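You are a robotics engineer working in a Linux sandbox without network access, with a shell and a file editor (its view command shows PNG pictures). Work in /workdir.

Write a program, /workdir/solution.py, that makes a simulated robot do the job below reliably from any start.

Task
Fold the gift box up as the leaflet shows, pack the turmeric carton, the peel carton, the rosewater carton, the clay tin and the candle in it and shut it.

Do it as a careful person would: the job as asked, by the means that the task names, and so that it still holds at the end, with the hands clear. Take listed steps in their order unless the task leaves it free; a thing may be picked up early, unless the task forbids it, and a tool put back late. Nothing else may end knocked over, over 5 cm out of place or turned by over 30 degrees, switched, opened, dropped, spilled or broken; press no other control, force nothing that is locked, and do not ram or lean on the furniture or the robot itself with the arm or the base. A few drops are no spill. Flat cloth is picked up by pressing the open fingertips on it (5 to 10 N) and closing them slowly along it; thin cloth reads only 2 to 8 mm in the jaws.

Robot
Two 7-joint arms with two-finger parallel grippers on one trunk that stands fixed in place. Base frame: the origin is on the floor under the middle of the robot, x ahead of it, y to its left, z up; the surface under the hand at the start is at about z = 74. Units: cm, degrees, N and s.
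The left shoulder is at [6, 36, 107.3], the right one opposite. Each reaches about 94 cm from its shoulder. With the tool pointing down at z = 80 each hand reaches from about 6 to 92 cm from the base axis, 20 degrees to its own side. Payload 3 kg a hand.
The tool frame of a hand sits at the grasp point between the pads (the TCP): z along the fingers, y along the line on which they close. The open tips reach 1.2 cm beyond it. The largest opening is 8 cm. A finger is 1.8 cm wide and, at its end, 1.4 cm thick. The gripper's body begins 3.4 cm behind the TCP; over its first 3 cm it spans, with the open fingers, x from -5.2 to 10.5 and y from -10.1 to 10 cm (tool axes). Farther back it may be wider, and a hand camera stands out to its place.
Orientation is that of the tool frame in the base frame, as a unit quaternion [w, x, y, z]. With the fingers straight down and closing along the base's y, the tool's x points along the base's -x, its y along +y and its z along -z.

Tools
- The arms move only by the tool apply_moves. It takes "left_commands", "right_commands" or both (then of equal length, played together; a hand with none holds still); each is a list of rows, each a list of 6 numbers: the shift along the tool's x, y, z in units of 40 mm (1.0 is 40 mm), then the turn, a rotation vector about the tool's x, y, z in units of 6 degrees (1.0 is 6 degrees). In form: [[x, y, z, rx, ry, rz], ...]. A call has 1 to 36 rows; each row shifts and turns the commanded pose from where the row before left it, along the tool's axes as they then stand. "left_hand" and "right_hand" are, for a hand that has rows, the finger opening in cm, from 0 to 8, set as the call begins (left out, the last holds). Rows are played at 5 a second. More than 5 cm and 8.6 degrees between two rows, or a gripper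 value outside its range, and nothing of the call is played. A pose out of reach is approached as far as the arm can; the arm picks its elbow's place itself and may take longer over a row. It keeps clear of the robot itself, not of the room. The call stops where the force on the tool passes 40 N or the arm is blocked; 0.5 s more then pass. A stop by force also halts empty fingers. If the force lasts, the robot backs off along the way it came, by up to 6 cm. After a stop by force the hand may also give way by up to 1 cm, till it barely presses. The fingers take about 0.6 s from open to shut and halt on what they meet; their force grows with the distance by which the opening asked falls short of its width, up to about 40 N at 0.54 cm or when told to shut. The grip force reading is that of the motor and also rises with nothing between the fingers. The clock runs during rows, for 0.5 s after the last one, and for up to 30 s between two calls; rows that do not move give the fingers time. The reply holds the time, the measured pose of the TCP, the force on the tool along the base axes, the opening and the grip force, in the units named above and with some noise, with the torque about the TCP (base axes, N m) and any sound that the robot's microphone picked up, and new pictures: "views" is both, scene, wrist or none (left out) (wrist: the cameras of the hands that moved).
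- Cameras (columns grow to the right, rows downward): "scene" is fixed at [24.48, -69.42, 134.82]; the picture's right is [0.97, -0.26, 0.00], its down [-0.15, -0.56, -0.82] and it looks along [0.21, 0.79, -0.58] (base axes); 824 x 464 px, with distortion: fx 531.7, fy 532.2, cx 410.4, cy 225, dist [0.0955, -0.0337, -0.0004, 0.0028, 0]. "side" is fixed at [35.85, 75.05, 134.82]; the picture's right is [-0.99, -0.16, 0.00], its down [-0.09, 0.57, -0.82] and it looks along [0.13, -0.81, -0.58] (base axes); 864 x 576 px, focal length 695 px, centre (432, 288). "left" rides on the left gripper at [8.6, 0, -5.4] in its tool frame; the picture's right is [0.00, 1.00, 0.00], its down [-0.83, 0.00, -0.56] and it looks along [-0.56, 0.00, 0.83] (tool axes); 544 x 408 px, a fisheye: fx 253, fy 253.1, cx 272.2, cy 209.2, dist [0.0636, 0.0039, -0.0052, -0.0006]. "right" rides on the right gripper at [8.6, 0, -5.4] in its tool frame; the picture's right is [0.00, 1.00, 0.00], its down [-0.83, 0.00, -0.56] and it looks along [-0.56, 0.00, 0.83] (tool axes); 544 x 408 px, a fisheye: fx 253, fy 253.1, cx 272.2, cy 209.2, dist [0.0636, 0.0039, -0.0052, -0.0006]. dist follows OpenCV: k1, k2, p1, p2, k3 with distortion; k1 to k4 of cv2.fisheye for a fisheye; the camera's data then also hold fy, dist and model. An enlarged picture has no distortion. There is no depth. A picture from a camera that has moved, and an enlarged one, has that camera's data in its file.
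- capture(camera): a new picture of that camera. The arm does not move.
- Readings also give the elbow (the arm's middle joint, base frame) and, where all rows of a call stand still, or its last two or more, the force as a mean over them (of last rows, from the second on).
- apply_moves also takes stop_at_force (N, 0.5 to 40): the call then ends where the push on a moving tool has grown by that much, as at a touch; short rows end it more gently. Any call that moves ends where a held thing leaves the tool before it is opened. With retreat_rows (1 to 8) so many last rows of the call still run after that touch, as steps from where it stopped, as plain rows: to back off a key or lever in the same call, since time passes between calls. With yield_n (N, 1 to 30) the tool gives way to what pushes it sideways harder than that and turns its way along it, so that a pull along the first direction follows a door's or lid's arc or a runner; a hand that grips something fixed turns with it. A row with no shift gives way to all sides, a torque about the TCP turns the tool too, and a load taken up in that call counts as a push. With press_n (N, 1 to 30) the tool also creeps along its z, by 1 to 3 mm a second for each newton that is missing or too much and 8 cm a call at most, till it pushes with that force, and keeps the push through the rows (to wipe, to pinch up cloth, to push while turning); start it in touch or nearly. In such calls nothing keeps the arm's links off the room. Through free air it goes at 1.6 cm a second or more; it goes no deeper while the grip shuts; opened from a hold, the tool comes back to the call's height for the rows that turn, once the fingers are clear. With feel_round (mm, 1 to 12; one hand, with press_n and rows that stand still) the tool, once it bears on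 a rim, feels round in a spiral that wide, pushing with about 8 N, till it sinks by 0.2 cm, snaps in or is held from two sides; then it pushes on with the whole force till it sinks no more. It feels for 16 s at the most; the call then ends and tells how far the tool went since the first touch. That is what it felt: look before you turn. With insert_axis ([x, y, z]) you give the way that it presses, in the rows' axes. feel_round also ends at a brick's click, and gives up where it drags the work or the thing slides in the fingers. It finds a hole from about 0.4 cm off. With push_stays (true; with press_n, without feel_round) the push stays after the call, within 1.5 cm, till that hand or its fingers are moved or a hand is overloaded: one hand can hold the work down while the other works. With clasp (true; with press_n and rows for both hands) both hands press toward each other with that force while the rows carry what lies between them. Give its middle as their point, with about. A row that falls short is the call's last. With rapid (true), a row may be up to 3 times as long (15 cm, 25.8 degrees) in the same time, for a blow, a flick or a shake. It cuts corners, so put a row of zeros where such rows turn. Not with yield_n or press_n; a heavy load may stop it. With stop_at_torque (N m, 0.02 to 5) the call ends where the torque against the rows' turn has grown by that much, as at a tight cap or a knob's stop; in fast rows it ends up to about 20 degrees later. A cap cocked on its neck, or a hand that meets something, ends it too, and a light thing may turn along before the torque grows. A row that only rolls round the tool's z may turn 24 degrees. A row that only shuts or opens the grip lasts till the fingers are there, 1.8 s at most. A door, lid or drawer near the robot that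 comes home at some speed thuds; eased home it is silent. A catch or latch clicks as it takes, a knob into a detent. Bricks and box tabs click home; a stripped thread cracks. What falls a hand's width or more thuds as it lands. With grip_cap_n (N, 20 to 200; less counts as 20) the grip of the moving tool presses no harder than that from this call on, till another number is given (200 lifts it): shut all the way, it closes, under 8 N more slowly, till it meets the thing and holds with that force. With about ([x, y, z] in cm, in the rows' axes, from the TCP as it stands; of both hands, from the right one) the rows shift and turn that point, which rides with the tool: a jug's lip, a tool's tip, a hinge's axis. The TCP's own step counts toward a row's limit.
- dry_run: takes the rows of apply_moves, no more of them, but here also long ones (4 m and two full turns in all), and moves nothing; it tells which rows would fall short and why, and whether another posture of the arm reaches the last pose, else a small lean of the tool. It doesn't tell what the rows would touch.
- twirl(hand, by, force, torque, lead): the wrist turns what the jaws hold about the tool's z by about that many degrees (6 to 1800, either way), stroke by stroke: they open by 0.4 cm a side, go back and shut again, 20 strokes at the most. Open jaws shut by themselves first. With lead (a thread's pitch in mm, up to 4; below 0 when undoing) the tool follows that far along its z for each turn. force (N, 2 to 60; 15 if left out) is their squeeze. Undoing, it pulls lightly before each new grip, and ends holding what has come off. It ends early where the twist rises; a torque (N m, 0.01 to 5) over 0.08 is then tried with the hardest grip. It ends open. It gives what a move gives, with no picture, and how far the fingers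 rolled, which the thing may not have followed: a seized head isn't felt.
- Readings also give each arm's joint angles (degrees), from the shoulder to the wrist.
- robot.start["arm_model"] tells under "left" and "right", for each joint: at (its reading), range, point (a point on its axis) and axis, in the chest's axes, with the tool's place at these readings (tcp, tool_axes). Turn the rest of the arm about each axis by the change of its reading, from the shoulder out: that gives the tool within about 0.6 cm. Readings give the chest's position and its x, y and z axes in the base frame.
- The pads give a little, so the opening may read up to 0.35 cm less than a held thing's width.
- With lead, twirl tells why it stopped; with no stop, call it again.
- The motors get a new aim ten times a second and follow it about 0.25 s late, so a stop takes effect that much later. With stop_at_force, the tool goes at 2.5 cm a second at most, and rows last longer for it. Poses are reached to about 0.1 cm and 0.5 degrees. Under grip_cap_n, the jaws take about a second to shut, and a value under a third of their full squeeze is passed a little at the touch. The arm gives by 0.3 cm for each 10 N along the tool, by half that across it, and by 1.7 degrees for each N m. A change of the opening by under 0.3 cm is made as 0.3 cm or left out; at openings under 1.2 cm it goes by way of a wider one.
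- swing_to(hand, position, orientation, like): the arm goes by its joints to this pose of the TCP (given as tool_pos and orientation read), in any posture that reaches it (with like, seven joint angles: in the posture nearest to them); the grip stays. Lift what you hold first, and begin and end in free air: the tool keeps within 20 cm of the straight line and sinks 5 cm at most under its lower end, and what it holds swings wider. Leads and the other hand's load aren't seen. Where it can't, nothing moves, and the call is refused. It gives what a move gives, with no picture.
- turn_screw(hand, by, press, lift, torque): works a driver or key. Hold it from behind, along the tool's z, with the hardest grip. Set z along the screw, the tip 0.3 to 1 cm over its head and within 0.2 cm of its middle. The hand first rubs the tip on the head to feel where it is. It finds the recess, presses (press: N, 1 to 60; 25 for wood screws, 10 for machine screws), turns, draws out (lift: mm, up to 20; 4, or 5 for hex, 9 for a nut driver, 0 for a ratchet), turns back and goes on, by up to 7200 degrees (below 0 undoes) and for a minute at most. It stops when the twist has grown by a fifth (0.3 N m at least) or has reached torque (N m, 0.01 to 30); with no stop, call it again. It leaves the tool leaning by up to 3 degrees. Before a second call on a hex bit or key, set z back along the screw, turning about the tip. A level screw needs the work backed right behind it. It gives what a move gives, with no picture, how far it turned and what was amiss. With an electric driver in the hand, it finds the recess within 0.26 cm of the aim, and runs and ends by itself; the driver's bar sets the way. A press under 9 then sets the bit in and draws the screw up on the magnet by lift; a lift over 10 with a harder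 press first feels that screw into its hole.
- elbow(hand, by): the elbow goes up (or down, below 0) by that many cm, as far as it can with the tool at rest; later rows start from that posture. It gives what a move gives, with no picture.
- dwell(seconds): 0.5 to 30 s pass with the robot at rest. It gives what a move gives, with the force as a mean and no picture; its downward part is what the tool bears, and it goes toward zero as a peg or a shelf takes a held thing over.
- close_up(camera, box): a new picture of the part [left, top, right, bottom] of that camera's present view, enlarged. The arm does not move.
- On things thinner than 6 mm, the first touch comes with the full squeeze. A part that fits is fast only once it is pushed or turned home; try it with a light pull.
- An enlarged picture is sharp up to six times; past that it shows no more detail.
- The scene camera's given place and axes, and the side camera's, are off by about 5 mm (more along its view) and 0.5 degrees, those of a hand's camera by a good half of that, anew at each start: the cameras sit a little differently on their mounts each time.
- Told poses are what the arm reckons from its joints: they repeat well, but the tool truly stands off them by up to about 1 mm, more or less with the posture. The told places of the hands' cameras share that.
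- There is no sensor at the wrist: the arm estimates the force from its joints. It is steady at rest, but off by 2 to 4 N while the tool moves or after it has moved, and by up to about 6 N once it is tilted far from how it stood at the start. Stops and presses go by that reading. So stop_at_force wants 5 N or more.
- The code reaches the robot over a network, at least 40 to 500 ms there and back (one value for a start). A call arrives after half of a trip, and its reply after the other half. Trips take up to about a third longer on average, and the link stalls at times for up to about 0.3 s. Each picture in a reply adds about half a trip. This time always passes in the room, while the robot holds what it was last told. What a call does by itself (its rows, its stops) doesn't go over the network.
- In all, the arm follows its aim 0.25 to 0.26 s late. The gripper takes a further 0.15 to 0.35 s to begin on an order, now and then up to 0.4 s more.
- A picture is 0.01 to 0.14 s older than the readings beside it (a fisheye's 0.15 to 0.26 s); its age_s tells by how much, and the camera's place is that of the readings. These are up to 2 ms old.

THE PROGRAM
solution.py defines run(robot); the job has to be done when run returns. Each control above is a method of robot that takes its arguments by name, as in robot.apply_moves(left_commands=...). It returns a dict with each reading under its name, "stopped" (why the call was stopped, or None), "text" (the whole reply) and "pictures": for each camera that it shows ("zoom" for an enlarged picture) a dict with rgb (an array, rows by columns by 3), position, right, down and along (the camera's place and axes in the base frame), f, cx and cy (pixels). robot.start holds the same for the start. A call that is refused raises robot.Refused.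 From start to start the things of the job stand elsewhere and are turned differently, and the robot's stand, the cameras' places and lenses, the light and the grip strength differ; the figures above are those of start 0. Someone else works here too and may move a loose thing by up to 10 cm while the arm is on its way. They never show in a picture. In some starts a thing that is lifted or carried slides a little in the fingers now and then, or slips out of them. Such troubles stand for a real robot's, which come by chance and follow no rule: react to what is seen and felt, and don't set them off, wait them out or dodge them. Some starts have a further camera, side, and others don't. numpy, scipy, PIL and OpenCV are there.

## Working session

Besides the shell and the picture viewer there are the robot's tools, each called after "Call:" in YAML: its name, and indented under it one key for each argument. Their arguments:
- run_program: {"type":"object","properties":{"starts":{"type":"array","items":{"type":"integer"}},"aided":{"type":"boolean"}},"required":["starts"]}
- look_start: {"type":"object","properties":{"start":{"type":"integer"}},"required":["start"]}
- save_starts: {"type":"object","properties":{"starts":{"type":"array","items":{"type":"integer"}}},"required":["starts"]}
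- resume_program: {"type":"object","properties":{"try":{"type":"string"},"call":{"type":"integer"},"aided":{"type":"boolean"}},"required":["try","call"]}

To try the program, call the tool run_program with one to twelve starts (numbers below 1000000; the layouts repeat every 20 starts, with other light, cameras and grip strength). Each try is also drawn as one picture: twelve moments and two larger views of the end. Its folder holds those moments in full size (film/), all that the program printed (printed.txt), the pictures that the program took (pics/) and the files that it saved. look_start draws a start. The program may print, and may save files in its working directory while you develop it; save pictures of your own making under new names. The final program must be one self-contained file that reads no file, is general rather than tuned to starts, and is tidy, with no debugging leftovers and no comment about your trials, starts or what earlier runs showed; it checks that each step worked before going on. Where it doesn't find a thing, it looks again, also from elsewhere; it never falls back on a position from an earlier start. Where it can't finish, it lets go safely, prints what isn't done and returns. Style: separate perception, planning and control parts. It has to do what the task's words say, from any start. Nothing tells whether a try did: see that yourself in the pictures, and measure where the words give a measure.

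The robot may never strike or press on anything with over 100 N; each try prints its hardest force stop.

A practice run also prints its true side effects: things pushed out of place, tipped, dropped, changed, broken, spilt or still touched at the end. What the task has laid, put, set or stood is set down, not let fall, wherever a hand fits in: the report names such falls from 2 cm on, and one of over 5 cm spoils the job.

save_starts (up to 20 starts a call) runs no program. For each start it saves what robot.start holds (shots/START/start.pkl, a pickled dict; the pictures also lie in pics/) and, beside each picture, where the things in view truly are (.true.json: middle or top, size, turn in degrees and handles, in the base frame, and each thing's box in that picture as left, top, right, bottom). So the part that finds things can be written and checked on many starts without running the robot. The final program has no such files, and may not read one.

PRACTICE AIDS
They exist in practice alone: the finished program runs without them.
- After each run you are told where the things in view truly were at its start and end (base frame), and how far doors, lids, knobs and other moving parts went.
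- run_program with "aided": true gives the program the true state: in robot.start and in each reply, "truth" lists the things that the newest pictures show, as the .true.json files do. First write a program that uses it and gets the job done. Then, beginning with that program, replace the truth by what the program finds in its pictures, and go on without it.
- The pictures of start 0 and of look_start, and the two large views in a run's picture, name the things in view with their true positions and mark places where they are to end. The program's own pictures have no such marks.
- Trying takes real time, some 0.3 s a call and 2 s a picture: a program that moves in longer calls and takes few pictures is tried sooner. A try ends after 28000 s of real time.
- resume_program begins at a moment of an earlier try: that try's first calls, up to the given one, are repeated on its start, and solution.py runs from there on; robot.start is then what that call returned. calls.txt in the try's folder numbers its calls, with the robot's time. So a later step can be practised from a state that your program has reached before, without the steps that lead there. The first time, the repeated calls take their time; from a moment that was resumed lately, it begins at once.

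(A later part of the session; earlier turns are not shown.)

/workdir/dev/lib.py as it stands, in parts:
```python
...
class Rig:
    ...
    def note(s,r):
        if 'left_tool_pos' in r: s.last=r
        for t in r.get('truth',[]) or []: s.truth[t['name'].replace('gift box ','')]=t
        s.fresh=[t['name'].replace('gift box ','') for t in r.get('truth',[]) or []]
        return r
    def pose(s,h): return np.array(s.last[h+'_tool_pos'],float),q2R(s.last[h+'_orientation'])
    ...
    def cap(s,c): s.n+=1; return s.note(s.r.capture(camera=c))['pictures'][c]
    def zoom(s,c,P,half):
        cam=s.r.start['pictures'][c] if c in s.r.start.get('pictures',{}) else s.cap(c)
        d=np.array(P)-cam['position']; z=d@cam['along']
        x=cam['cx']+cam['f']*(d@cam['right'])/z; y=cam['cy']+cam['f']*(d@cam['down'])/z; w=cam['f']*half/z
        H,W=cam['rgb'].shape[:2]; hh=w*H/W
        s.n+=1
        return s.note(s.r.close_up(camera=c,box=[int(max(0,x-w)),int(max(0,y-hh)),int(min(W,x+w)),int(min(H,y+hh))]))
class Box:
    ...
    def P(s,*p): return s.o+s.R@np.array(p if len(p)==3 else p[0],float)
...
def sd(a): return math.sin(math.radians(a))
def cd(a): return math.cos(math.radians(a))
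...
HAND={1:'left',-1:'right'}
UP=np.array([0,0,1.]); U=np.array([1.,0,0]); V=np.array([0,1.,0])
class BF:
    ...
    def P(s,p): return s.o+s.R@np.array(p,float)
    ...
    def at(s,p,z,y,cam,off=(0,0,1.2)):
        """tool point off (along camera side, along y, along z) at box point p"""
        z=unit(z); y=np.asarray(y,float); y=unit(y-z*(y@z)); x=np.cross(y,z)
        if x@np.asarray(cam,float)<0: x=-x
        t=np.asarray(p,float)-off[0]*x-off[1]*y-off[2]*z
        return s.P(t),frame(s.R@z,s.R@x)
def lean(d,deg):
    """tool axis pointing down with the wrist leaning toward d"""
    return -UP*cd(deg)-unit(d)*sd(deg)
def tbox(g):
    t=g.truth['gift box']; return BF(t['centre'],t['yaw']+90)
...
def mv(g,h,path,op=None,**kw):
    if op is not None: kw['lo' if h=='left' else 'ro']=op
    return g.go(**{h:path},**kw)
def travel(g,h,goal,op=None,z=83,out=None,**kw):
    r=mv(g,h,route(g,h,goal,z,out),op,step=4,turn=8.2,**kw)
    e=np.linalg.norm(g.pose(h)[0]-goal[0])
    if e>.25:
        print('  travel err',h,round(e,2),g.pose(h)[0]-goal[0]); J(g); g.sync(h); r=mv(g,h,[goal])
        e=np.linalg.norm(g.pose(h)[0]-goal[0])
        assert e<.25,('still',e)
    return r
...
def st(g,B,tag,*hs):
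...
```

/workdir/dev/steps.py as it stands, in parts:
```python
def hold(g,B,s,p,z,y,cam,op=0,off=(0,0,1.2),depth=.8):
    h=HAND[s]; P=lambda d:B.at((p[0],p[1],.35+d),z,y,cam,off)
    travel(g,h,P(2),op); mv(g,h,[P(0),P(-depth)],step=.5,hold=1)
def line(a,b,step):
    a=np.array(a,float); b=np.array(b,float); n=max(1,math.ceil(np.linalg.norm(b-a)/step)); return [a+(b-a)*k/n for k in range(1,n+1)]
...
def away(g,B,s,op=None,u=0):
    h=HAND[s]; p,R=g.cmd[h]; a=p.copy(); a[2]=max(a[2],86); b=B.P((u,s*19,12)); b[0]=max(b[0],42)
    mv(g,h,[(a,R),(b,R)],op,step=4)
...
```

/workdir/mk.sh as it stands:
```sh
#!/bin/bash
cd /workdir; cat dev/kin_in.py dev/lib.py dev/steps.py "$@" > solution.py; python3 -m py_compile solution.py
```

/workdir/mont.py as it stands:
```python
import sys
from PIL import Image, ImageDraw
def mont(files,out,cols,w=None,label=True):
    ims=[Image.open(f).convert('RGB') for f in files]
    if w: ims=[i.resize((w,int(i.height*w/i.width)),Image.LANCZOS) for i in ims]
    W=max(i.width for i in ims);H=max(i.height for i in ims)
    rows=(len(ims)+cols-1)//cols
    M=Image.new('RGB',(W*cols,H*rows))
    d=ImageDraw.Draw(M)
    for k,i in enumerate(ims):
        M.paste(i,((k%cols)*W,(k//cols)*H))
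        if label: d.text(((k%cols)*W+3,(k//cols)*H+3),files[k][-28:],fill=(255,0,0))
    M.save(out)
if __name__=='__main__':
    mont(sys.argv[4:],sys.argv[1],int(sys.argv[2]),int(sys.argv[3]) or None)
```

```bash
cd /workdir; cat dev/kin_in.py; cat dev/e14.py; cat dev/e13.py; ls runs; cat runs/024_start3/calls.txt | cut -c1-150
```

```text
import numpy as np, math
"""Offline model: Panda FK/IK emulation and sphere clearance."""
from scipy.spatial.transform import Rotation as Rot
DA=[0,0,0,8.25,-8.25,0,8.8]; D=[33.3,0,31.6,0,38.4,0,0]; AL=[0,-90,90,90,-90,90,90]
LO=np.array([-164,-99,-164,6,-164,-33,-209.]); HI=np.array([164,99,164,174,164,179,119.])
def Rz(a):
    c,s=math.cos(a),math.sin(a); T=np.eye(4); T[:2,:2]=[[c,-s],[s,c]]; return T
def Rx(a):
    c,s=math.cos(a),math.sin(a); T=np.eye(4); T[1:3,1:3]=[[c,-s],[s,c]]; return T
def Tr(x,y,z):
    T=np.eye(4); T[:3,3]=x,y,z; return T
PRE=[Rx(math.radians(AL[i]))@Tr(DA[i],0,0)@Tr(0,0,D[i]) for i in range(7)]
def signs(h): m=-1 if h=='left' else 1; return np.array([m,1,m,-1,m,-1,m])
def toq(h,j): return np.radians(signs(h)*np.array(j,float)+[0,0,0,0,0,180,0])
def fk(h,j):
    q=toq(h,j); T=Tr(6,36 if h=='left' else -36,74); F=[]
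    for i in range(7):
        T=T@PRE[i]@Rz(q[i]); F.append(T)
    F.append(T@Tr(0,0,20.7)@Rz(math.pi))
    return F
def jac(h,F):
    p=F[7][:3,3]; s=signs(h)
    return np.array([np.r_[np.cross(F[i][:3,2],p-F[i][:3,3])/100,F[i][:3,2]]*s[i] for i in range(7)]).T
def ik(h,j,p,R,it=12):
    j=np.array(j,float)
    for _ in range(it):
        F=fk(h,j); e=np.r_[(p-F[7][:3,3])/100,Rot.from_matrix(R@F[7][:3,:3].T).as_rotvec()]
        if np.linalg.norm(e)<2e-4: break
        Jm=jac(h,F); dq=Jm.T@np.linalg.solve(Jm@Jm.T+1e-4*np.eye(6),e)
        j=np.clip(j+np.degrees(np.clip(dq,-.2,.2)),LO,HI)
    F=fk(h,j); e=np.linalg.norm(p-F[7][:3,3])+10*Rot.from_matrix(R@F[7][:3,:3].T).magnitude()
    return j,e
def sline(a,b,r,n): return [list(np.array(a)+(np.array(b)-np.array(a))*t)+[r] for t in np.linspace(0,1,n)]
SPH={2:sline((0,0,-12),(0,0,-6),6.2,2)+sline((8.25,2,0),(8.25,6,0),5.6,2),
     3:sline((0,0,2),(0,0,6),5.6,2)+sline((-8.25,7,0),(-8.25,11,0),5.8,2),
     4:sline((0,0,-25),(0,0,-21),5.8,2)+sline((0,4,-19),(0,7.5,-13),3.8,3)+sline((0,8,-11),(0,9,-5),3.2,3)+sline((0,4.5,0),(0,8,0),5.0,2),
     5:[[0,0,1,4.9],[4.4,0,0,4.9],[8.8,-1.2,0,4.6],[8.8,2,0,4.6],[8.8,4.5,0,4.0]],
     6:[[0,0,7.5,4.4],[0,0,9.5,4.0]]}
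HSPH=sline((0,-7.5,-9.3),(0,7.5,-9.3),3.1,7)+sline((0,-8,-5.7),(0,8,-5.7),2.5,7)+sline((3,0,-10),(7.5,0,-6.5),1.0,4)+[[9,0,-5.6,2.0]]
def spheres(h,j,op=0):
    if h=='left':
        a,n=spheres('right',j,op); a[:,1]*=-1; return a,n
    F=fk(h,j); out=[];names=[]
    fing=[[0,s*(op/2+y),z,r] for s in(-1,1) for y,z,r in((.7,.3,1.0),(1.1,-1.2,1.15),(1.6,-2.6,1.2))]
    m=1 if h=='left' else -1
    fing+=[[x,m*y,-12.6,2.5] for x in(-1.5,1.5) for y in(5,7.8)]
    for k,S in list(SPH.items())+[(7,HSPH+fing)]:
        S=np.array(S,float); out.append(np.c_[S[:,:3]@F[k][:3,:3].T+F[k][:3,3],S[:,3]]); names+=[f'L{k+1}.{i}' for i in range(len(S))]
    return np.vstack(out),names
def clearance(jl,jr,ol=0,orr=0):
    a,na=spheres('left',jl,ol); b,nb=spheres('right',jr,orr)
    d=np.linalg.norm(a[:,None,:3]-b[None,:,:3],axis=2)-a[:,3:]-b[:,3]
    H=lambda ns:[n[1] in '78' for n in ns]; d[np.ix_(H(na),H(nb))]+=20
    i,k=np.unravel_index(d.argmin(),d.shape); return round(float(d[i,k]),1),na[i],nb[k]
def run(robot):
    g=Rig(robot); B=BF((45.15,-0.75),-6)
    away(g,B,-1)
    side(g,B,-1); away(g,B,1)
    side(g,B,1); away(g,B,1)
    g.cap('scene'); st(g,B,'sides')
    ears(g,B,[(1,-1)],log=True)
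    g.cap('scene'); st(g,B,'ears')
def run(robot):
    g=Rig(robot); B=BF((45.35,-0.72),-6); s=-1; h='right'
    c=np.array((0,s*8.15,0)); o=s*V; tl=10; w=4.85; cam=o
    X=lambda x,z:B.at(c+o*x+UP*z,lean(o,tl),np.cross(o,UP),cam,(-.9,0,1.2))
    z0=1.8*sd(tl); st(g,B,'s','left','right'); J(g)
    for x,z in((.6,.6),(.6,.3),(.6,.1),(.6,0),(.3,0),(0,0),(-.18,0)):
        mv(g,h,[X(w+x,z0+z)],step=.3,hold=1); st(g,B,'s','left','right')
    J(g)
002_start16
003_start16
004_start16
005_start3
006_start3
007_start3
008_start3
009_start3
010_start3
011_start3
012_start3
013_start3
014_start3
015_start3
016_start3
017_start3
018_start3
019_start3
020_start3
021_start3
022_start3
023_start3
024_start3
1 2.0 s apply_moves
2 7.1 s apply_moves
3 9.2 s apply_moves
4 11.8 s apply_moves
5 15.5 s apply_moves
6 20.1 s apply_moves
7 27.0 s apply_moves
8 28.7 s apply_moves
9 33.7 s apply_moves
10 39.8 s apply_moves
11 42.5 s apply_moves
12 44.5 s apply_moves
13 46.8 s apply_moves
14 48.8 s apply_moves
15 54.2 s apply_moves
16 57.9 s apply_moves
17 62.5 s apply_moves
18 69.4 s apply_moves
19 71.1 s apply_moves
20 76.1 s apply_moves
21 82.2 s apply_moves
22 84.9 s apply_moves
23 86.3 s apply_moves
24 86.5 s capture
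25 91.1 s apply_moves
26 93.2 s apply_moves
27 97.8 s apply_moves
28 100.5 s apply_moves
29 103.1 s apply_moves
30 105.2 s apply_moves
31 110.5 s apply_moves
32 113.7 s apply_moves
33 115.6 s apply_moves
34 118.1 s apply_moves
35 118.2 s capture
```

```bash
cd /workdir; ls runs/024_start3 runs/024_start3/film runs/024_start3/pics; ls runs/002_start16/pics runs/004_start16/pics; cat runs/024_start3/printed.txt | cut -c1-260
```

```text
runs/024_start3:
calls.txt
film
film.png
pics
printed.txt
solution.py

runs/024_start3/film:
00_0s.png
01_15s.png
02_27s.png
03_40s.png
04_54s.png
05_63s.png
06_76s.png
07_82s.png
08_93s.png
09_110s.png
10_118s.png
11_118s.png

runs/024_start3/pics:
000_left.json
000_left.png
000_right.json
000_right.png
000_scene.json
000_scene.png
000_side.json
000_side.png
035_scene.json
035_scene.png
050_scene.json
050_scene.png
runs/002_start16/pics:
000_left.json
000_left.png
000_right.json
000_right.png
000_scene.json
000_scene.png
000_side.json
000_side.png
001_zoom.json
001_zoom.png
002_zoom.json
002_zoom.png
004_right.json
004_right.png
005_zoom.json
005_zoom.png

runs/004_start16/pics:
000_left.json
000_left.png
000_right.json
000_right.png
000_scene.json
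000_scene.png
000_side.json
000_side.png
001_zoom.json
001_zoom.png
002_zoom.json
002_zoom.png
003_zoom.json
003_zoom.png
004_zoom.json
004_zoom.png
005_zoom.json
005_zoom.png
006_zoom.json
006_zoom.png
007_zoom.json
007_zoom.png
008_zoom.json
008_zoom.png
009_zoom.json
009_zoom.png
010_zoom.json
010_zoom.png
011_zoom.json
011_zoom.png
[3 9s] hold: L t(-0.03 4.58 0.50) e(-0.03 -0.03 1.00)0 F(-9.1 2.2 25.5) o0.0 |  | box(0.1 -0.0 0.1) y0 t0 
[5 16s] edge: R t(-5.31 -9.01 0.23) e(-0.01 -0.15 0.06)0 F(2.3 -6.8 5.2) o7.99 |  | box(0.1 -0.0 0.1) y0 t0 
[6 20s] lift: R t(-5.40 -8.20 2.26) e(-0.10 0.07 0.09)0 F(1.8 -0.1 1.0) o7.99 | rs=4 | box(0.0 0.1 0.1) y0 t0 
  LINK (2.1, 'L5.9', 'L8.6') 7
[7 27s] lifted: R t(-5.29 -7.43 4.26) e(0.01 -0.16 0.13)1 F(-1.5 -5.3 4.1) o7.99 | rs=48 | box(0.1 0.1 0.1) y-1 t0 
[8 29s] off: R t(-5.35 -11.16 4.18) e(-0.05 0.09 0.04)0 F(0.6 0.7 1.1) o7.99 | rs=20 | box(0.1 0.1 0.1) y-1 t0 
[10 40s] over: R t(-2.64 -6.40 2.57) e(0.01 -0.14 0.29)0 F(1.8 -6.6 8.6) o0.0 | rbe=-5 rfe=-5 rs=138 | box(0.1 0.1 0.1) y-1 t0 
[11 42s] off: R t(-2.68 -12.28 4.75) e(-0.03 0.04 0.05)0 F(1.1 -0.5 1.7) o0.0 | rbe=-1 rfe=-1 rs=71 | box(0.1 0.1 0.1) y-1 t0 
[14 49s] hold: R t(-0.02 -4.53 0.53) e(-0.03 0.08 1.03)1 F(-3.0 -4.7 27.7) o0.0 | rbe=-1 rfe=-1 rs=71 | box(0.0 0.1 0.1) y-1 t0 
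[16 58s] edge: L t(-5.36 9.09 0.21) e(-0.06 0.23 0.04)0 F(-0.0 9.7 4.6) o7.99 | rbe=-1 rfe=-1 rs=71 | box(0.1 0.2 0.1) y-1 t0 
[17 62s] lift: L t(-5.49 8.62 2.09) e(-0.19 0.34 -0.08)0 F(0.2 11.3 -0.5) o7.99 | ls=23 rbe=-1 rfe=-1 rs=71 | box(0.0 0.1 0.1) y0 t0 
[18 69s] lifted: L t(-5.37 7.45 4.22) e(-0.07 0.19 0.09)1 F(-1.1 8.0 1.2) o7.99 | ls=49 rbe=-1 rfe=-1 rs=71 | box(0.0 0.1 0.1) y0 t0 
[19 71s] off: L t(-5.36 11.17 4.26) e(-0.06 -0.08 0.12)0 F(0.2 -1.2 0.2) o7.95 | ls=20 rbe=-1 rfe=-1 rs=71 | box(0.0 0.1 0.1) y0 t0 
[21 82s] over: L t(-2.71 6.42 2.56) e(-0.06 0.16 0.28)0 F(-3.3 7.6 5.2) o0.0 | lbe=-6 lfe=-6 ls=138 rbe=-1 rfe=-1 rs=71 | box(0.0 0.1 0.1) y0 t0 
[22 85s] off: L t(-2.72 12.37 4.69) e(-0.07 0.05 -0.01)0 F(-0.6 0.0 -1.4) o0.0 | lbe=-1 lfe=-1 ls=71 rbe=-1 rfe=-1 rs=71 | box(0.0 0.1 0.1) y0 t0 
[24 86s] sides: | lbe=-1 ls=71 rbe=-1 rfe=-1 rs=71 | box(0.1 0.1 0.1) y0 t0 
[26 93s] hold: R t(11.07 -3.91 0.42) e(0.06 0.09 0.87)1 F(-1.5 -3.5 20.3) o0.0 | lbe=-1 lfe=-1 ls=71 rbe=-1 rs=71 | box(0.1 0.2 0.2) y0 t0 
[28 100s] ear0: L t(-10.84 11.39 2.63) e(-0.08 -0.01 0.13)0 F(-1.4 3.7 -0.8) o5.96 | fw=-1 lbe=-1 lfe=19 ls=98 rbe=-1 | box(0.1 0.2 0.2) y0 t0 
[29 103s] ear3: L t(-8.68 8.44 2.61) e(-0.81 0.04 0.11)2 F(-21.0 6.9 8.9) o5.92 | bw=2 fw=-13 lbe=-2 lfe=25 ls=118 lid=1 rbe=-1 rs=70 wt=6 | box(2.0 -1.1 0.6) y3 t3 
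[30 105s] ear6: L t(-4.87 8.08 2.58) e(-0.11 -0.06 0.08)0 F(-2.5 0.4 0.9) o5.99 | fw=-1 lbe=-1 lfe=66 ls=92 rbe=-1 rs=70 wt=1 | box(4.5 -2.1 0.2) y2 t0 
[31 110s] pinch: L t(-4.77 8.11 2.60) e(-0.00 -0.03 0.10)0 F(-1.5 0.5 0.6) o0.57 | lbe=-1 lfe=43 ls=80 rbe=-1 rs=70 wt=1 | box(4.4 -2.0 0.1) y2 t0 
  LINK (2.6, 'L8.6', 'L5.9') 32
[32 114s] up: L t(-4.86 8.10 7.55) e(-0.10 -0.04 0.05)0 F(-0.4 -0.0 0.4) o5.96 | lbe=-1 lfe=34 ls=71 rbe=-1 rs=70 | box(4.6 -2.7 0.2) y5 t0 
[35 118s] ears: | iw=1 lbe=-1 lfe=34 ls=71 rbe=-1 rfe=-1 rs=70 wt=1 | box(4.4 -2.7 0.2) y5 t0 
```

View /workdir/start0/pics/000_scene.png

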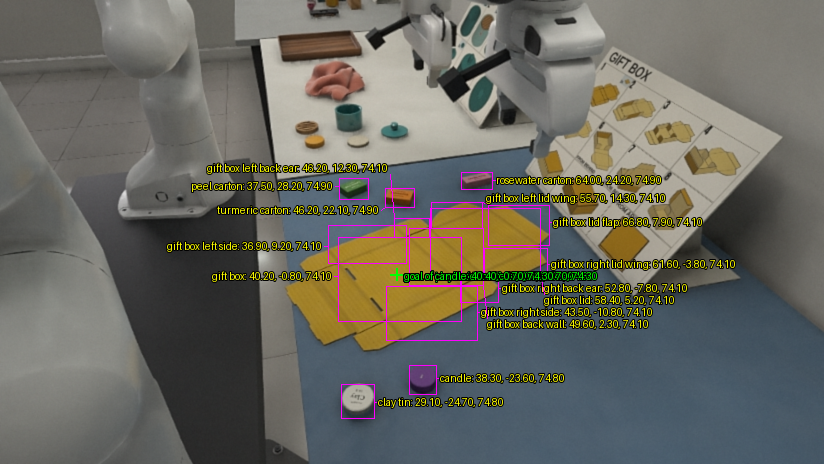

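```bash
cd /workdir; python3 mont.py v/leaf.png 3 560 runs/004_start16/pics/00{2,3,4,5,6,7,8,9}_zoom.png runs/004_start16/pics/010_zoom.png; python3 mont.py v/a.png 2 800 runs/024_start3/pics/035_scene.png runs/024_start3/film/09_110s.png
```

```text
(no output)
```

View /workdir/v/leaf.png

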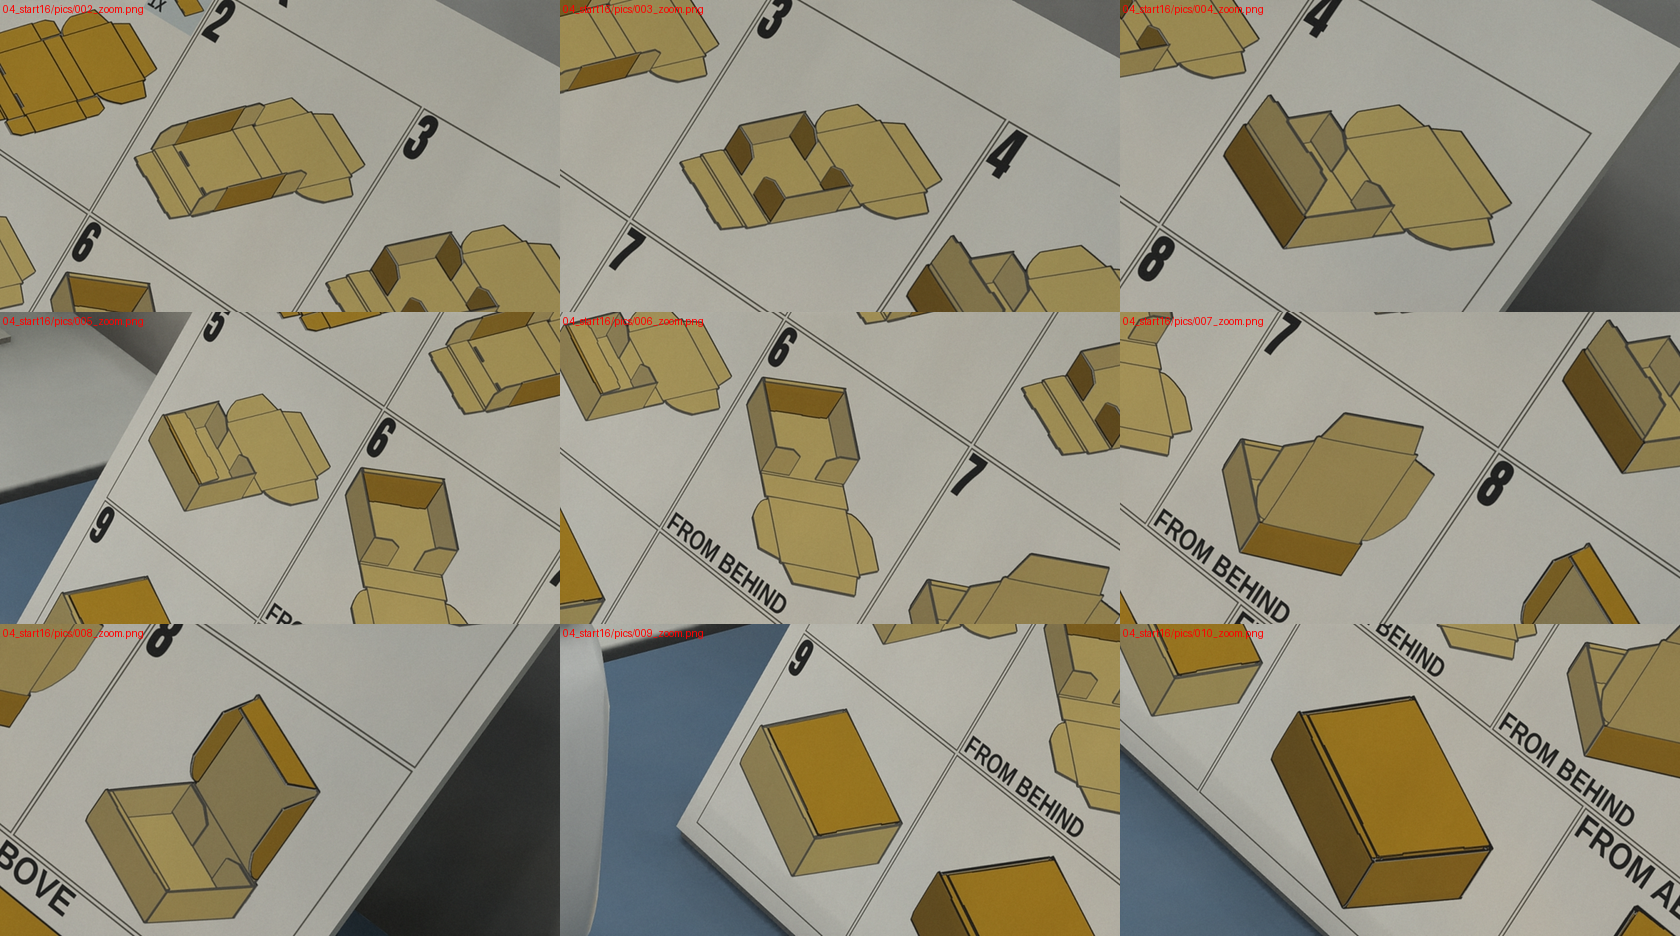

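View /workdir/v/a.png

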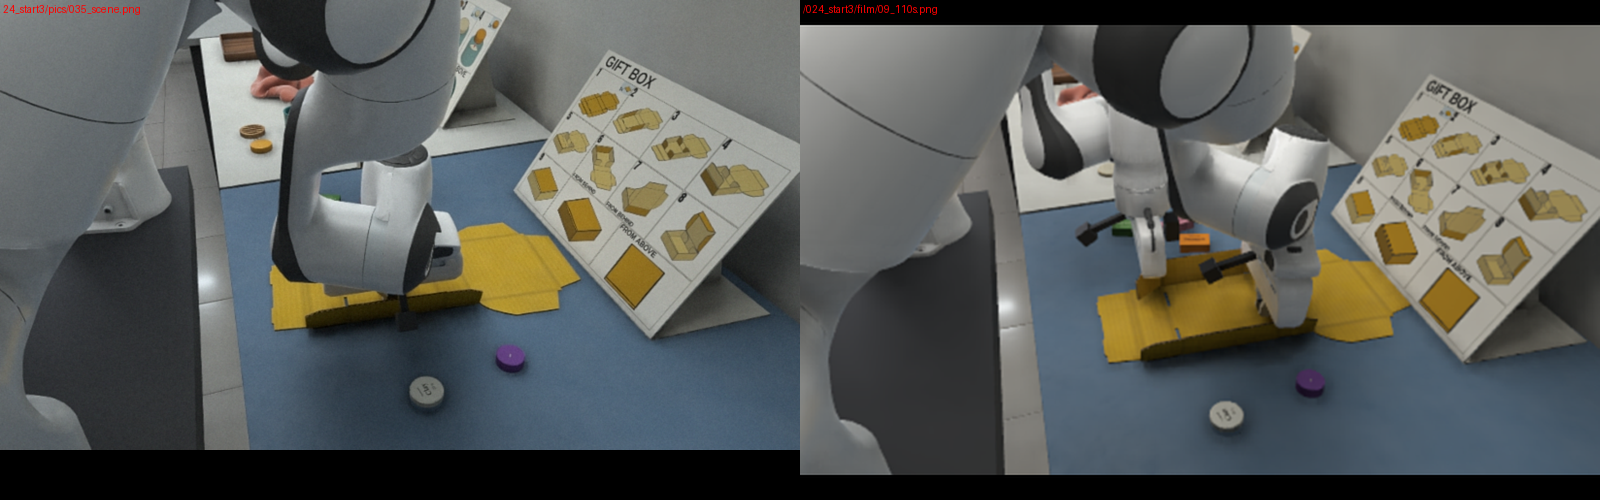

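```bash
cd /workdir; cat >> dev/steps.py <<'E'
def ear_pose(B,s,e,a,b,r,h):
    d=s*V*cd(a)+UP*sd(a); n=-s*V*sd(a)+UP*cd(a)
    t=e*U*cd(b)+n*sd(b); nb=n*cd(b)-e*U*sd(b)
    return B.at(np.array([e*7.06,s*8.15,.15])+d*h+t*r,-d,nb,-t)
def ear2(g,B,s,e,top=152,a=76,log=False,r=None,hh=2.5,wait=0):
    h=HAND[s]; r=r or (4.5 if e<0 else 4.1)
    E=lambda b,z=hh,a=a:ear_pose(B,s,e,a,b,r,z)
    travel(g,h,E(0,6.2,72),4); mv(g,h,[E(0,hh,72)],step=1.3)
    mv(g,h,[E(0,hh,72)],.6,hold=2)
    if log: st(g,B,'straddle',h)
    path=[E(b,hh,np.interp(b,[0,30],[72,a])) for b in np.linspace(0,top,20)[1:]]
    if log:
        for i in range(0,19,5): mv(g,h,path[i:i+5],turn=8.5); st(g,B,f'ear{i}',h)
    else: mv(g,h,path,turn=8.5); st(g,B,'ear',h)
    if wait: g.note(g.r.dwell(seconds=wait)); st(g,B,'dwell',h)
    mv(g,h,[E(b) for b in np.linspace(top,82,10)[1:]],turn=8.5)
    mv(g,h,[E(82)]*3+[E(82,7)],3,step=1.5); st(g,B,'up',h)
E
cat > dev/e20.py <<'E'
def run(robot):
    g=Rig(robot); B=BF((45.25,-0.68),-6)
    hold(g,B,-1,(3.5,-4.6),lean(-V,15),U,-V,depth=.85); st(g,B,'hold','right')
    ear2(g,B,1,-1,log=True); g.cap('scene'); st(g,B,'ear')
    away(g,B,1)
    hold(g,B,-1,(-3.5,-4.6),lean(-V,15),U,-V,depth=.85); st(g,B,'hold','right')
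    ear2(g,B,1,1,wait=6); away(g,B,1); away(g,B,-1); g.cap('scene'); st(g,B,'ear')
E
./mk.sh dev/e20.py
```

```text
(no output)
```

Call:
resume_program:
  try: "024_start3"
  call: 24
  aided: true

```text
start 3: the program ran to its end; ended at 147 s after 26 calls; force stops 0; side effects: none; picture: runs/025_start3/film.png
truly, at the start (base frame, cm): gift box middle [45.1, -0.8, 74.1], turned -96.0 degrees; turmeric carton middle [51.7, 15.2, 74.9], turned -16.0 degrees; gift box inside top [45.3, -0.8, 74.3], turned -96.0 degrees; peel carton middle [40.9, 24.1, 74.9], turned 159.0 degrees; rosewater carton middle [50.3, 22.2, 74.9], turned 11.0 degrees; clay tin middle [43.6, -24.2, 74.8], turned 99.0 degrees; candle middle [56.2, -21.9, 74.8], turned -135.0 degrees; gift box left side middle [46.2, 9.8, 74.1], turned to -0.0 degrees (shut 90.0, open 0.0); gift box left front ear middle [36.3, 10.7, 74.1], turned to -0.0 degrees (shut 90.0, open 0.0); gift box left back ear middle [55.9, 8.8, 74.1], turned to 0.0 degrees (shut 90.0, open 0.0); gift box right back ear middle [53.8, -12.2, 74.1], turned to 0.0 degrees (shut 90.0, open 0.0); gift box right side middle [44.1, -11.3, 74.1], turned to -0.0 degrees (shut 90.0, open 0.0); gift box right lid wing middle [63.5, -12.2, 74.1], turned to 0.0 degrees (shut 90.0, open 0.0); gift box right front ear middle [34.2, -10.3, 74.1], turned to -0.0 degrees (shut 90.0, open 0.0); gift box left lid wing middle [65.4, 6.8, 74.1], turned to 0.0 degrees (shut 90.0, open 0.0); gift box front wall middle [35.4, 0.2, 74.1], turned to -0.0 degrees (shut 90.0, open 0.0)
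truly, at the end (base frame, cm): gift box middle [45.3, -0.7, 74.2], turned -96.0 degrees; turmeric carton middle [51.7, 15.2, 74.9], turned -16.0 degrees; gift box inside top [45.4, -0.8, 74.3], turned -96.0 degrees; peel carton middle [40.9, 24.1, 74.9], turned 159.0 degrees; rosewater carton middle [50.3, 22.2, 74.9], turned 11.0 degrees; clay tin middle [43.6, -24.2, 74.8], turned 99.0 degrees; candle middle [56.2, -21.9, 74.8], turned -135.0 degrees; gift box right side middle [44.3, -9.7, 76.4], turned to 70.5 degrees (shut 90.0, open 0.0); gift box left side middle [46.2, 8.2, 76.4], turned to 69.6 degrees (shut 90.0, open 0.0); gift box right back ear middle [54.1, -10.7, 76.4], turned to -0.9 degrees (shut 90.0, open 0.0); gift box left back ear middle [53.3, 4.9, 77.3], turned to 83.2 degrees (shut 90.0, open 0.0); gift box right front ear middle [34.4, -8.7, 76.4], turned to -0.9 degrees (shut 90.0, open 0.0); gift box left front ear middle [38.2, 6.4, 77.4], turned to 76.3 degrees (shut 90.0, open 0.0); gift box front wall middle [35.5, 0.3, 74.2], turned to 0.1 degrees (shut 90.0, open 0.0); gift box back wall middle [55.0, -1.8, 74.2], turned to -0.0 degrees (shut 90.0, open 0.0); gift box left lid wing middle [65.6, 6.7, 74.2], turned to 0.0 degrees (shut 90.0, open 0.0)
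truly, parts that move: gift box left side turns from 90 (shut) to 0 (open) degrees: -0 at the start, -0 to 138.2 on the way, 69.6 at the end; gift box left front ear turns from 90 (shut) to 0 (open) degrees: -0 at the start, -6.1 to 148.4 on the way, 76.3 at the end; gift box left back ear turns from 90 (shut) to 0 (open) degrees: 0 at the start, -6 to 147 on the way, 83.2 at the end; gift box right back ear turns from 90 (shut) to 0 (open) degrees: 0 at the start, -5 to 0 on the way, -0.9 at the end; gift box right side turns from 90 (shut) to 0 (open) degrees: -0 at the start, -0 to 137.7 on the way, 70.5 at the end; gift box right lid wing turns from 90 (shut) to 0 (open) degrees: 0 at the start, 0 to 0 on the way, 0 at the end; gift box right front ear turns from 90 (shut) to 0 (open) degrees: -0 at the start, -5 to -0 on the way, -0.9 at the end; gift box left lid wing turns from 90 (shut) to 0 (open) degrees: 0 at the start, 0 to 0 on the way, 0 at the end
  travel err right 1.01 [-0.04 -0.01 -1.01]
    J [-34.7, 11.2, 54.4, 149.3, 1.7, 21.9, -78.6] [-9.3, 38.3, 33.8, 133.9, -42.3, 9.3, -24.6]
[3 92s] hold: R t(3.53 -4.55 0.56) e(0.02 0.05 1.06)1 F(-3.9 -1.4 29.1) o0.0 | lbe=-1 ls=71 rbe=-1 rfe=-1 rs=71 | box(-0.0 -0.0 0.1) y0 t0 
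[6 99s] straddle: L t(-11.58 8.90 2.55) e(-0.02 -0.02 0.02)0 F(-1.6 0.0 0.4) o0.6 | lfe=-1 ls=71 rbe=-1 rfe=-1 rs=71 | box(-0.0 -0.0 0.1) y0 t0 
[7 101s] ear0: L t(-10.43 5.98 3.35) e(0.08 0.03 0.07)0 F(-1.1 1.2 -1.6) o0.62 | lfe=39 ls=76 rbe=-1 rfe=-1 rs=71 | box(-0.0 -0.0 0.1) y0 t0 
[8 103s] ear5: L t(-7.72 4.38 3.65) e(0.12 -0.08 -0.00)0 F(-2.4 1.2 -1.2) o0.62 | lfe=81 ls=76 rbe=-1 rfe=-1 rs=71 | box(-0.0 -0.0 0.1) y0 t0 
[9 104s] ear10: L t(-4.67 4.94 3.59) e(0.14 -0.03 0.08)0 F(-1.7 0.6 -0.2) o0.6 | lfe=119 ls=72 rbe=-1 rfe=-1 rs=71 | box(0.1 -0.0 0.1) y0 t0 
[10 106s] ear15: L t(-2.94 6.66 3.13) e(0.14 -0.04 0.04)0 F(-1.6 -1.1 0.6) o0.62 | lbe=-1 lfe=148 ls=68 rbe=-1 rfe=-1 rs=71 | box(0.1 -0.0 0.1) y0 t0 
[12 111s] up: L t(-7.52 5.44 8.11) e(0.17 -0.08 0.09)0 F(-1.3 0.4 -0.3) o3.0 | lfe=76 ls=68 rbe=-1 rfe=-1 rs=71 | box(0.1 -0.0 0.1) y0 t0 
[13 111s] ear: | lfe=76 ls=68 rbe=-1 rfe=-1 rs=71 | box(0.1 -0.0 0.1) y0 t0 
[16 118s] hold: R t(-3.55 -4.65 0.53) e(-0.05 -0.05 1.03)0 F(-4.5 -4.0 28.9) o0.0 | lfe=76 ls=68 rbe=-1 rfe=-1 rs=70 | box(-0.0 -0.0 0.1) y0 t0 
[20 131s] ear: L t(3.55 6.87 3.08) e(0.11 -0.02 0.03)0 F(-1.7 -0.7 -0.6) o0.62 | lbe=147 lfe=76 ls=69 rfe=-1 rs=70 | box(0.1 -0.0 0.1) y0 t0 
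[20 138s] dwell: L t(3.53 6.86 3.07) e(0.09 -0.03 0.02)0 F(-0.0 0.3 -0.8) o0.6 | lbe=147 lfe=76 ls=70 rfe=-1 rs=70 | box(0.1 -0.0 0.1) y0 t0 
[22 143s] up: L t(7.69 5.95 8.01) e(0.06 0.04 0.08)0 F(-1.1 0.4 -0.1) o2.97 | lbe=83 lfe=76 ls=70 rfe=-1 rs=70 | box(0.1 -0.0 0.1) y0 t0 
[25 146s] ear: | lbe=83 lfe=76 ls=70 rbe=-1 rfe=-1 rs=70 | box(0.1 -0.0 0.2) y0 t0
```

```bash
cd /workdir; cat > dev/e21.py <<'E'
def run(robot):
    g=Rig(robot); B=BF((45.3,-0.7),-6)
    hold(g,B,1,(3.5,4.6),lean(V,15),U,V,depth=.6)
    ear2(g,B,-1,-1,wait=14)
    away(g,B,-1)
    hold(g,B,1,(-3.5,4.6),lean(V,15),U,V,depth=.6); st(g,B,'hold','left')
    ear2(g,B,-1,1,wait=30); away(g,B,-1); away(g,B,1); g.note(robot.dwell(seconds=10)); g.cap('scene'); st(g,B,'ear')
E
sed -i 's/def travel(g,h,goal,op=None,z=83,out=None,\*\*kw):/def travel(g,h,goal,op=None,z=83,out=None,**kw):/' dev/lib.py; ./mk.sh dev/e21.py; tail -3 runs/025_start3/calls.txt
```

```text
48 144.2 s apply_moves
49 146.4 s apply_moves
50 146.6 s capture
```

Call:
resume_program:
  try: "025_start3"
  call: 50
  aided: true

```text
start 3: the program ran to its end; ended at 252 s after 23 calls; force stops 0; side effects: none; picture: runs/026_start3/film.png
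truly, at the start (base frame, cm): gift box middle [45.1, -0.8, 74.1], turned -96.0 degrees; turmeric carton middle [51.7, 15.2, 74.9], turned -16.0 degrees; gift box inside top [45.3, -0.8, 74.3], turned -96.0 degrees; peel carton middle [40.9, 24.1, 74.9], turned 159.0 degrees; rosewater carton middle [50.3, 22.2, 74.9], turned 11.0 degrees; clay tin middle [43.6, -24.2, 74.8], turned 99.0 degrees; candle middle [56.2, -21.9, 74.8], turned -135.0 degrees; gift box left side middle [46.2, 9.8, 74.1], turned to -0.0 degrees (shut 90.0, open 0.0); gift box left front ear middle [36.3, 10.7, 74.1], turned to -0.0 degrees (shut 90.0, open 0.0); gift box left back ear middle [55.9, 8.8, 74.1], turned to 0.0 degrees (shut 90.0, open 0.0); gift box right back ear middle [53.8, -12.2, 74.1], turned to 0.0 degrees (shut 90.0, open 0.0); gift box right side middle [44.1, -11.3, 74.1], turned to -0.0 degrees (shut 90.0, open 0.0); gift box right lid wing middle [63.5, -12.2, 74.1], turned to 0.0 degrees (shut 90.0, open 0.0); gift box right front ear middle [34.2, -10.3, 74.1], turned to -0.0 degrees (shut 90.0, open 0.0); gift box left lid wing middle [65.4, 6.8, 74.1], turned to 0.0 degrees (shut 90.0, open 0.0); gift box front wall middle [35.4, 0.2, 74.1], turned to -0.0 degrees (shut 90.0, open 0.0)
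truly, at the end (base frame, cm): gift box middle [45.2, 0.3, 74.2], turned -98.0 degrees; turmeric carton middle [51.7, 15.2, 74.9], turned -16.0 degrees; gift box inside top [45.4, 0.2, 74.3], turned -98.0 degrees; peel carton middle [40.9, 24.1, 74.9], turned 159.0 degrees; rosewater carton middle [50.3, 22.2, 74.9], turned 11.0 degrees; clay tin middle [43.6, -24.2, 74.8], turned 99.0 degrees; candle middle [56.2, -21.9, 74.8], turned -135.0 degrees; gift box left side middle [46.5, 9.1, 76.4], turned to 71.4 degrees (shut 90.0, open 0.0); gift box right side middle [43.9, -8.7, 76.4], turned to 68.8 degrees (shut 90.0, open 0.0); gift box left front ear middle [38.2, 7.6, 77.3], turned to 71.3 degrees (shut 90.0, open 0.0); gift box left back ear middle [53.5, 5.5, 77.3], turned to 81.2 degrees (shut 90.0, open 0.0); gift box right back ear middle [51.5, -7.2, 77.4], turned to 86.5 degrees (shut 90.0, open 0.0); gift box right front ear middle [37.0, -4.9, 77.4], turned to 83.3 degrees (shut 90.0, open 0.0); gift box front wall middle [35.5, 1.6, 74.2], turned to 0.1 degrees (shut 90.0, open 0.0); gift box back wall middle [55.0, -1.1, 74.2], turned to -0.0 degrees (shut 90.0, open 0.0); gift box right lid wing middle [63.1, -11.9, 74.2], turned to 0.0 degrees (shut 90.0, open 0.0)
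truly, parts that move: gift box left side turns from 90 (shut) to 0 (open) degrees: -0 at the start, -0 to 89.6 on the way, 71.4 at the end; gift box left front ear turns from 90 (shut) to 0 (open) degrees: -0 at the start, -0.9 to 148.4 on the way, 71.3 at the end; gift box left back ear turns from 90 (shut) to 0 (open) degrees: 0 at the start, -0.9 to 147 on the way, 81.2 at the end; gift box right back ear turns from 90 (shut) to 0 (open) degrees: 0 at the start, -0.9 to 144.7 on the way, 86.5 at the end; gift box right side turns from 90 (shut) to 0 (open) degrees: -0 at the start, -0 to 70.6 on the way, 68.8 at the end; gift box right lid wing turns from 90 (shut) to 0 (open) degrees: 0 at the start, 0 to 0 on the way, 0 at the end; gift box right front ear turns from 90 (shut) to 0 (open) degrees: -0 at the start, -2.6 to 149.6 on the way, 83.3 at the end; gift box left lid wing turns from 90 (shut) to 0 (open) degrees: 0 at the start, 0 to 0 on the way, 0 at the end
[6 163s] ear: R t(-3.07 -6.69 3.20) e(0.02 0.02 0.12)0 F(1.6 1.5 2.0) o0.62 | lbe=80 lfe=76 ls=82 rbe=-1 rfe=149 rs=68 | box(-0.0 0.3 0.2) y0 t0 
[6 178s] dwell: R t(-3.05 -6.74 3.20) e(0.04 -0.03 0.11)0 F(-0.1 0.7 1.6) o0.62 | lbe=80 lfe=76 ls=84 rbe=-1 rfe=150 rs=67 | box(-0.0 0.3 0.1) y0 t0 
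[8 183s] up: R t(-7.70 -5.50 8.08) e(-0.02 0.02 0.07)0 F(0.9 -2.0 2.5) o3.0 | lbe=79 lfe=76 ls=85 rbe=-1 rfe=83 rs=67 | box(-0.0 0.4 0.1) y0 t0 
[11 189s] hold: L t(-3.50 4.31 0.80) e(0.02 -0.31 1.05)2 F(-4.2 -7.1 24.7) o0.0 | lbe=81 lfe=74 ls=82 rbe=-1 rfe=83 rs=67 | box(-0.1 0.5 0.2) y0 t0 
[15 201s] ear: R t(3.44 -6.65 3.22) e(-0.00 0.23 0.17)0 F(0.1 8.5 4.6) o0.76 | lbe=81 lfe=75 ls=89 rbe=145 rfe=83 rs=66 | box(-0.3 0.8 0.2) y-2 t0 
[15 231s] dwell: R t(3.40 -6.69 3.22) e(-0.04 0.19 0.17)1 F(-0.5 6.4 4.3) o0.78 | lbe=81 lfe=74 ls=90 rbe=145 rfe=83 rs=66 | box(-0.3 0.8 0.1) y-3 t0 
  STOP stopped in row 7 (right hand): the held thing left the tool; the commanded pose  [-1.9  0.   3.3] [ 1.6 -0.1  1.2]
[17 236s] up: R t(7.64 -5.90 7.88) e(0.01 0.01 -0.04)0 F(0.6 0.6 0.8) o3.01 | lbe=81 lfe=72 ls=86 rbe=86 rfe=83 rs=69 | box(-0.2 0.9 0.2) y-2 t0 
[20 251s] ear: | lbe=81 lfe=71 ls=71 rbe=86 rfe=83 rs=69 | box(-0.2 1.0 0.2) y-2 t0
```

```bash
cd /workdir; cat >> dev/steps.py <<'E'
def wall_pose(B,s,u,a,h,cam,pitch=0):
    d=s*V*cd(a)+UP*sd(a); n=-s*V*sd(a)+UP*cd(a)
    return B.at(np.array([u,s*8.15,.15])+d*h,-d*cd(pitch)-U*sd(pitch),n,cam)
def pinch(g,B,s,u,a0=71,a=84,cam=U,pre=.3,pitch=0):
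    h=HAND[s]; W=lambda a,z:wall_pose(B,s,u,a,z,cam,pitch)
    travel(g,h,W(a0+3,6.5),4); mv(g,h,[W(a0+3,2.4)],step=1.4)
    mv(g,h,[W(a0+3,2.4),W(a,2.4),W(a,2.4),W(a,2.4)],1.2)
    mv(g,h,[W(a,2.4)],0,hold=4,grip_cap_n=20)
    if pre: mv(g,h,[W(a,2.4-pre)])
def unpinch(g,B,s):
    h=HAND[s]; p,R=g.pose(h); mv(g,h,[(p,R)]*3+[(p-R[:,2]*5,R)],4,step=1.7)
def look(g,B,tag,P=(-6,0,3),half=14,cams=('scene',)):
    for c in cams: g.zoom(c,B.P(P),half)
    st(g,B,tag)
E
cat > dev/e22.py <<'E'
def run(robot):
    g=Rig(robot); g.cap('scene'); B=tbox(g); B=BF((45.22,0.28),-8.2)
    pinch(g,B,1,2.5); st(g,B,'pinch','left')
    h='right'; w=10.05; c=np.array((-7.4,-1,0)); o=-U
    T=lambda r,z,tl=2.4:B.at(c+o*r+UP*z,lean(o,tl),o,-V,(0,4,1.2))
    travel(g,h,T(w+.4,1.5),8)
    mv(g,h,[T(*q) for q in line((w+.4,1.5),(w+.4,.2),.4)+line((w+.4,.2),(w+.35,0),.1)+line((w+.35,0),(w-.1,0),.06)],hold=1); st(g,B,'edge',h,'left')
    path=[T(w-.1-.25*min(z,1)-z*z/(2*w),z) for z in np.arange(.1,2.05,.1)]
    mv(g,h,path); st(g,B,'lift',h,'left')
    path=[T((w-.4)*cd(a),(w-.4)*sd(a)-.15,2.4+12*(a-12)/48) for a in np.arange(14,60.1,3)]
    mv(g,h,path); st(g,B,'lifted',h,'left'); look(g,B,'z')
    p,R=g.cmd[h]; mv(g,h,[(p-B.R@U*3,R),(p-B.R@U*5+UP*2,R)],step=1); st(g,B,'off',h,'left'); look(g,B,'z')
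E
./mk.sh dev/e22.py; tail -1 runs/026_start3/calls.txt
```

```text
73 251.6 s capture
```

Call:
resume_program:
  try: "026_start3"
  call: 73
  aided: true

```text
start 3: the program crashed; ended at 275 s after 9 calls; force stops 0; side effects: kit box inner is still touched; kit box left side is still touched; picture: runs/027_start3/film.png
truly, at the start (base frame, cm): gift box middle [45.1, -0.8, 74.1], turned -96.0 degrees; turmeric carton middle [51.7, 15.2, 74.9], turned -16.0 degrees; gift box inside top [45.3, -0.8, 74.3], turned -96.0 degrees; peel carton middle [40.9, 24.1, 74.9], turned 159.0 degrees; rosewater carton middle [50.3, 22.2, 74.9], turned 11.0 degrees; clay tin middle [43.6, -24.2, 74.8], turned 99.0 degrees; candle middle [56.2, -21.9, 74.8], turned -135.0 degrees; gift box left side middle [46.2, 9.8, 74.1], turned to -0.0 degrees (shut 90.0, open 0.0); gift box left front ear middle [36.3, 10.7, 74.1], turned to -0.0 degrees (shut 90.0, open 0.0); gift box left back ear middle [55.9, 8.8, 74.1], turned to 0.0 degrees (shut 90.0, open 0.0); gift box right back ear middle [53.8, -12.2, 74.1], turned to 0.0 degrees (shut 90.0, open 0.0); gift box right side middle [44.1, -11.3, 74.1], turned to -0.0 degrees (shut 90.0, open 0.0); gift box right lid wing middle [63.5, -12.2, 74.1], turned to 0.0 degrees (shut 90.0, open 0.0); gift box right front ear middle [34.2, -10.3, 74.1], turned to -0.0 degrees (shut 90.0, open 0.0); gift box left lid wing middle [65.4, 6.8, 74.1], turned to 0.0 degrees (shut 90.0, open 0.0); gift box front wall middle [35.4, 0.2, 74.1], turned to -0.0 degrees (shut 90.0, open 0.0)
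truly, at the end (base frame, cm): gift box middle [45.5, 0.3, 74.1], turned -98.0 degrees; turmeric carton middle [51.7, 15.2, 74.9], turned -16.0 degrees; gift box inside top [45.7, 0.3, 74.3], turned -98.0 degrees; peel carton middle [40.9, 24.1, 74.9], turned 159.0 degrees; rosewater carton middle [50.3, 22.2, 74.9], turned 11.0 degrees; clay tin middle [43.6, -24.2, 74.8], turned 99.0 degrees; candle middle [56.2, -21.9, 74.8], turned -135.0 degrees; gift box inner wall middle [30.5, 2.4, 75.5], turned to 4.2 degrees (shut 90.0, open 0.0); gift box left side middle [46.7, 8.7, 76.6], turned to 83.9 degrees (shut 90.0, open 0.0); gift box wall top middle [33.1, 2.1, 74.8], turned to 4.9 degrees (shut 90.0, open 0.0); gift box front wall middle [35.8, 1.7, 74.4], turned to 7.1 degrees (shut 90.0, open 0.0); gift box left back ear middle [53.7, 5.0, 76.8], turned to 81.2 degrees (shut 90.0, open 0.0); gift box right front ear middle [37.3, -4.9, 77.4], turned to 83.3 degrees (shut 90.0, open 0.0); gift box left front ear middle [38.4, 7.1, 76.8], turned to 71.3 degrees (shut 90.0, open 0.0); gift box back wall middle [55.2, -1.0, 74.2], turned to 0.0 degrees (shut 90.0, open 0.0); gift box right side middle [44.3, -8.6, 76.4], turned to 68.8 degrees (shut 90.0, open 0.0)
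truly, parts that move: gift box left side turns from 90 (shut) to 0 (open) degrees: -0 at the start, -0 to 89.6 on the way, 83.9 at the end; gift box left front ear turns from 90 (shut) to 0 (open) degrees: -0 at the start, -0 to 76.3 on the way, 71.3 at the end; gift box left back ear turns from 90 (shut) to 0 (open) degrees: 0 at the start, 0 to 83.2 on the way, 81.2 at the end; gift box right back ear turns from 90 (shut) to 0 (open) degrees: 0 at the start, -0.9 to 144.7 on the way, 86.4 at the end; gift box right side turns from 90 (shut) to 0 (open) degrees: -0 at the start, -0 to 70.5 on the way, 68.8 at the end; gift box right lid wing turns from 90 (shut) to 0 (open) degrees: 0 at the start, 0 to 0 on the way, 0 at the end; gift box right front ear turns from 90 (shut) to 0 (open) degrees: -0 at the start, -2.6 to 149.6 on the way, 83.3 at the end; gift box left lid wing turns from 90 (shut) to 0 (open) degrees: 0 at the start, 0 to 0 on the way, 0 at the end
[6 263s] pinch: L t(2.55 8.48 2.63) e(0.04 0.12 0.39)0 F(-3.9 2.1 10.6) o0.29 | lbe=81 lfe=71 ls=84 rbe=86 rs=69 | box(-0.0 0.0 0.1) y0 t0 
  LINK (1.5, 'L5.9', 'L6.3') 7
  LINK (1.3, 'L5.9', 'L6.3') 8
[8 271s] edge: R t(-13.38 -1.00 0.29) e(-0.02 -0.00 0.12)0 F(-1.8 -0.5 1.2) o7.99 L t(2.63 8.48 2.63) e(0.12 0.12 0.39)0 F(-0.8 1.6 9.7) o0.29 | lbe=81 lfe=71 ls=84 rfe=83 rs=69 | box(0.1 0.0 0.1) y0 t0 
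  LINK (1.2, 'L5.9', 'L6.2') 9
[9 275s] lift: R t(-12.97 -0.97 2.29) e(-0.06 0.02 0.12)0 F(-2.5 -1.8 -0.5) o7.99 L t(2.74 8.51 2.61) e(0.23 0.14 0.37)0 F(2.1 2.6 10.0) o0.29 | fw=7 iw=4 lbe=81 lfe=71 ls=84 rfe=83 rs=69 wt=5 | box(0.3 0.1 0.1) y0 t0 
  GAP 0.0 row 10/16 call 10
Traceback (most recent call last):
  File "solution.py", line 351, in run
    mv(g,h,path); st(g,B,'lifted',h,'left'); look(g,B,'z')
    ~~^^^^^^^^^^
  File "solution.py", line 232, in mv
    return g.go(**{h:path},**kw)
           ~~~~^^^^^^^^^^^^^^^^^
  File "solution.py", line 137, in go
    assert gp[0]>.2
           ^^^^^^^^
AssertionError
```

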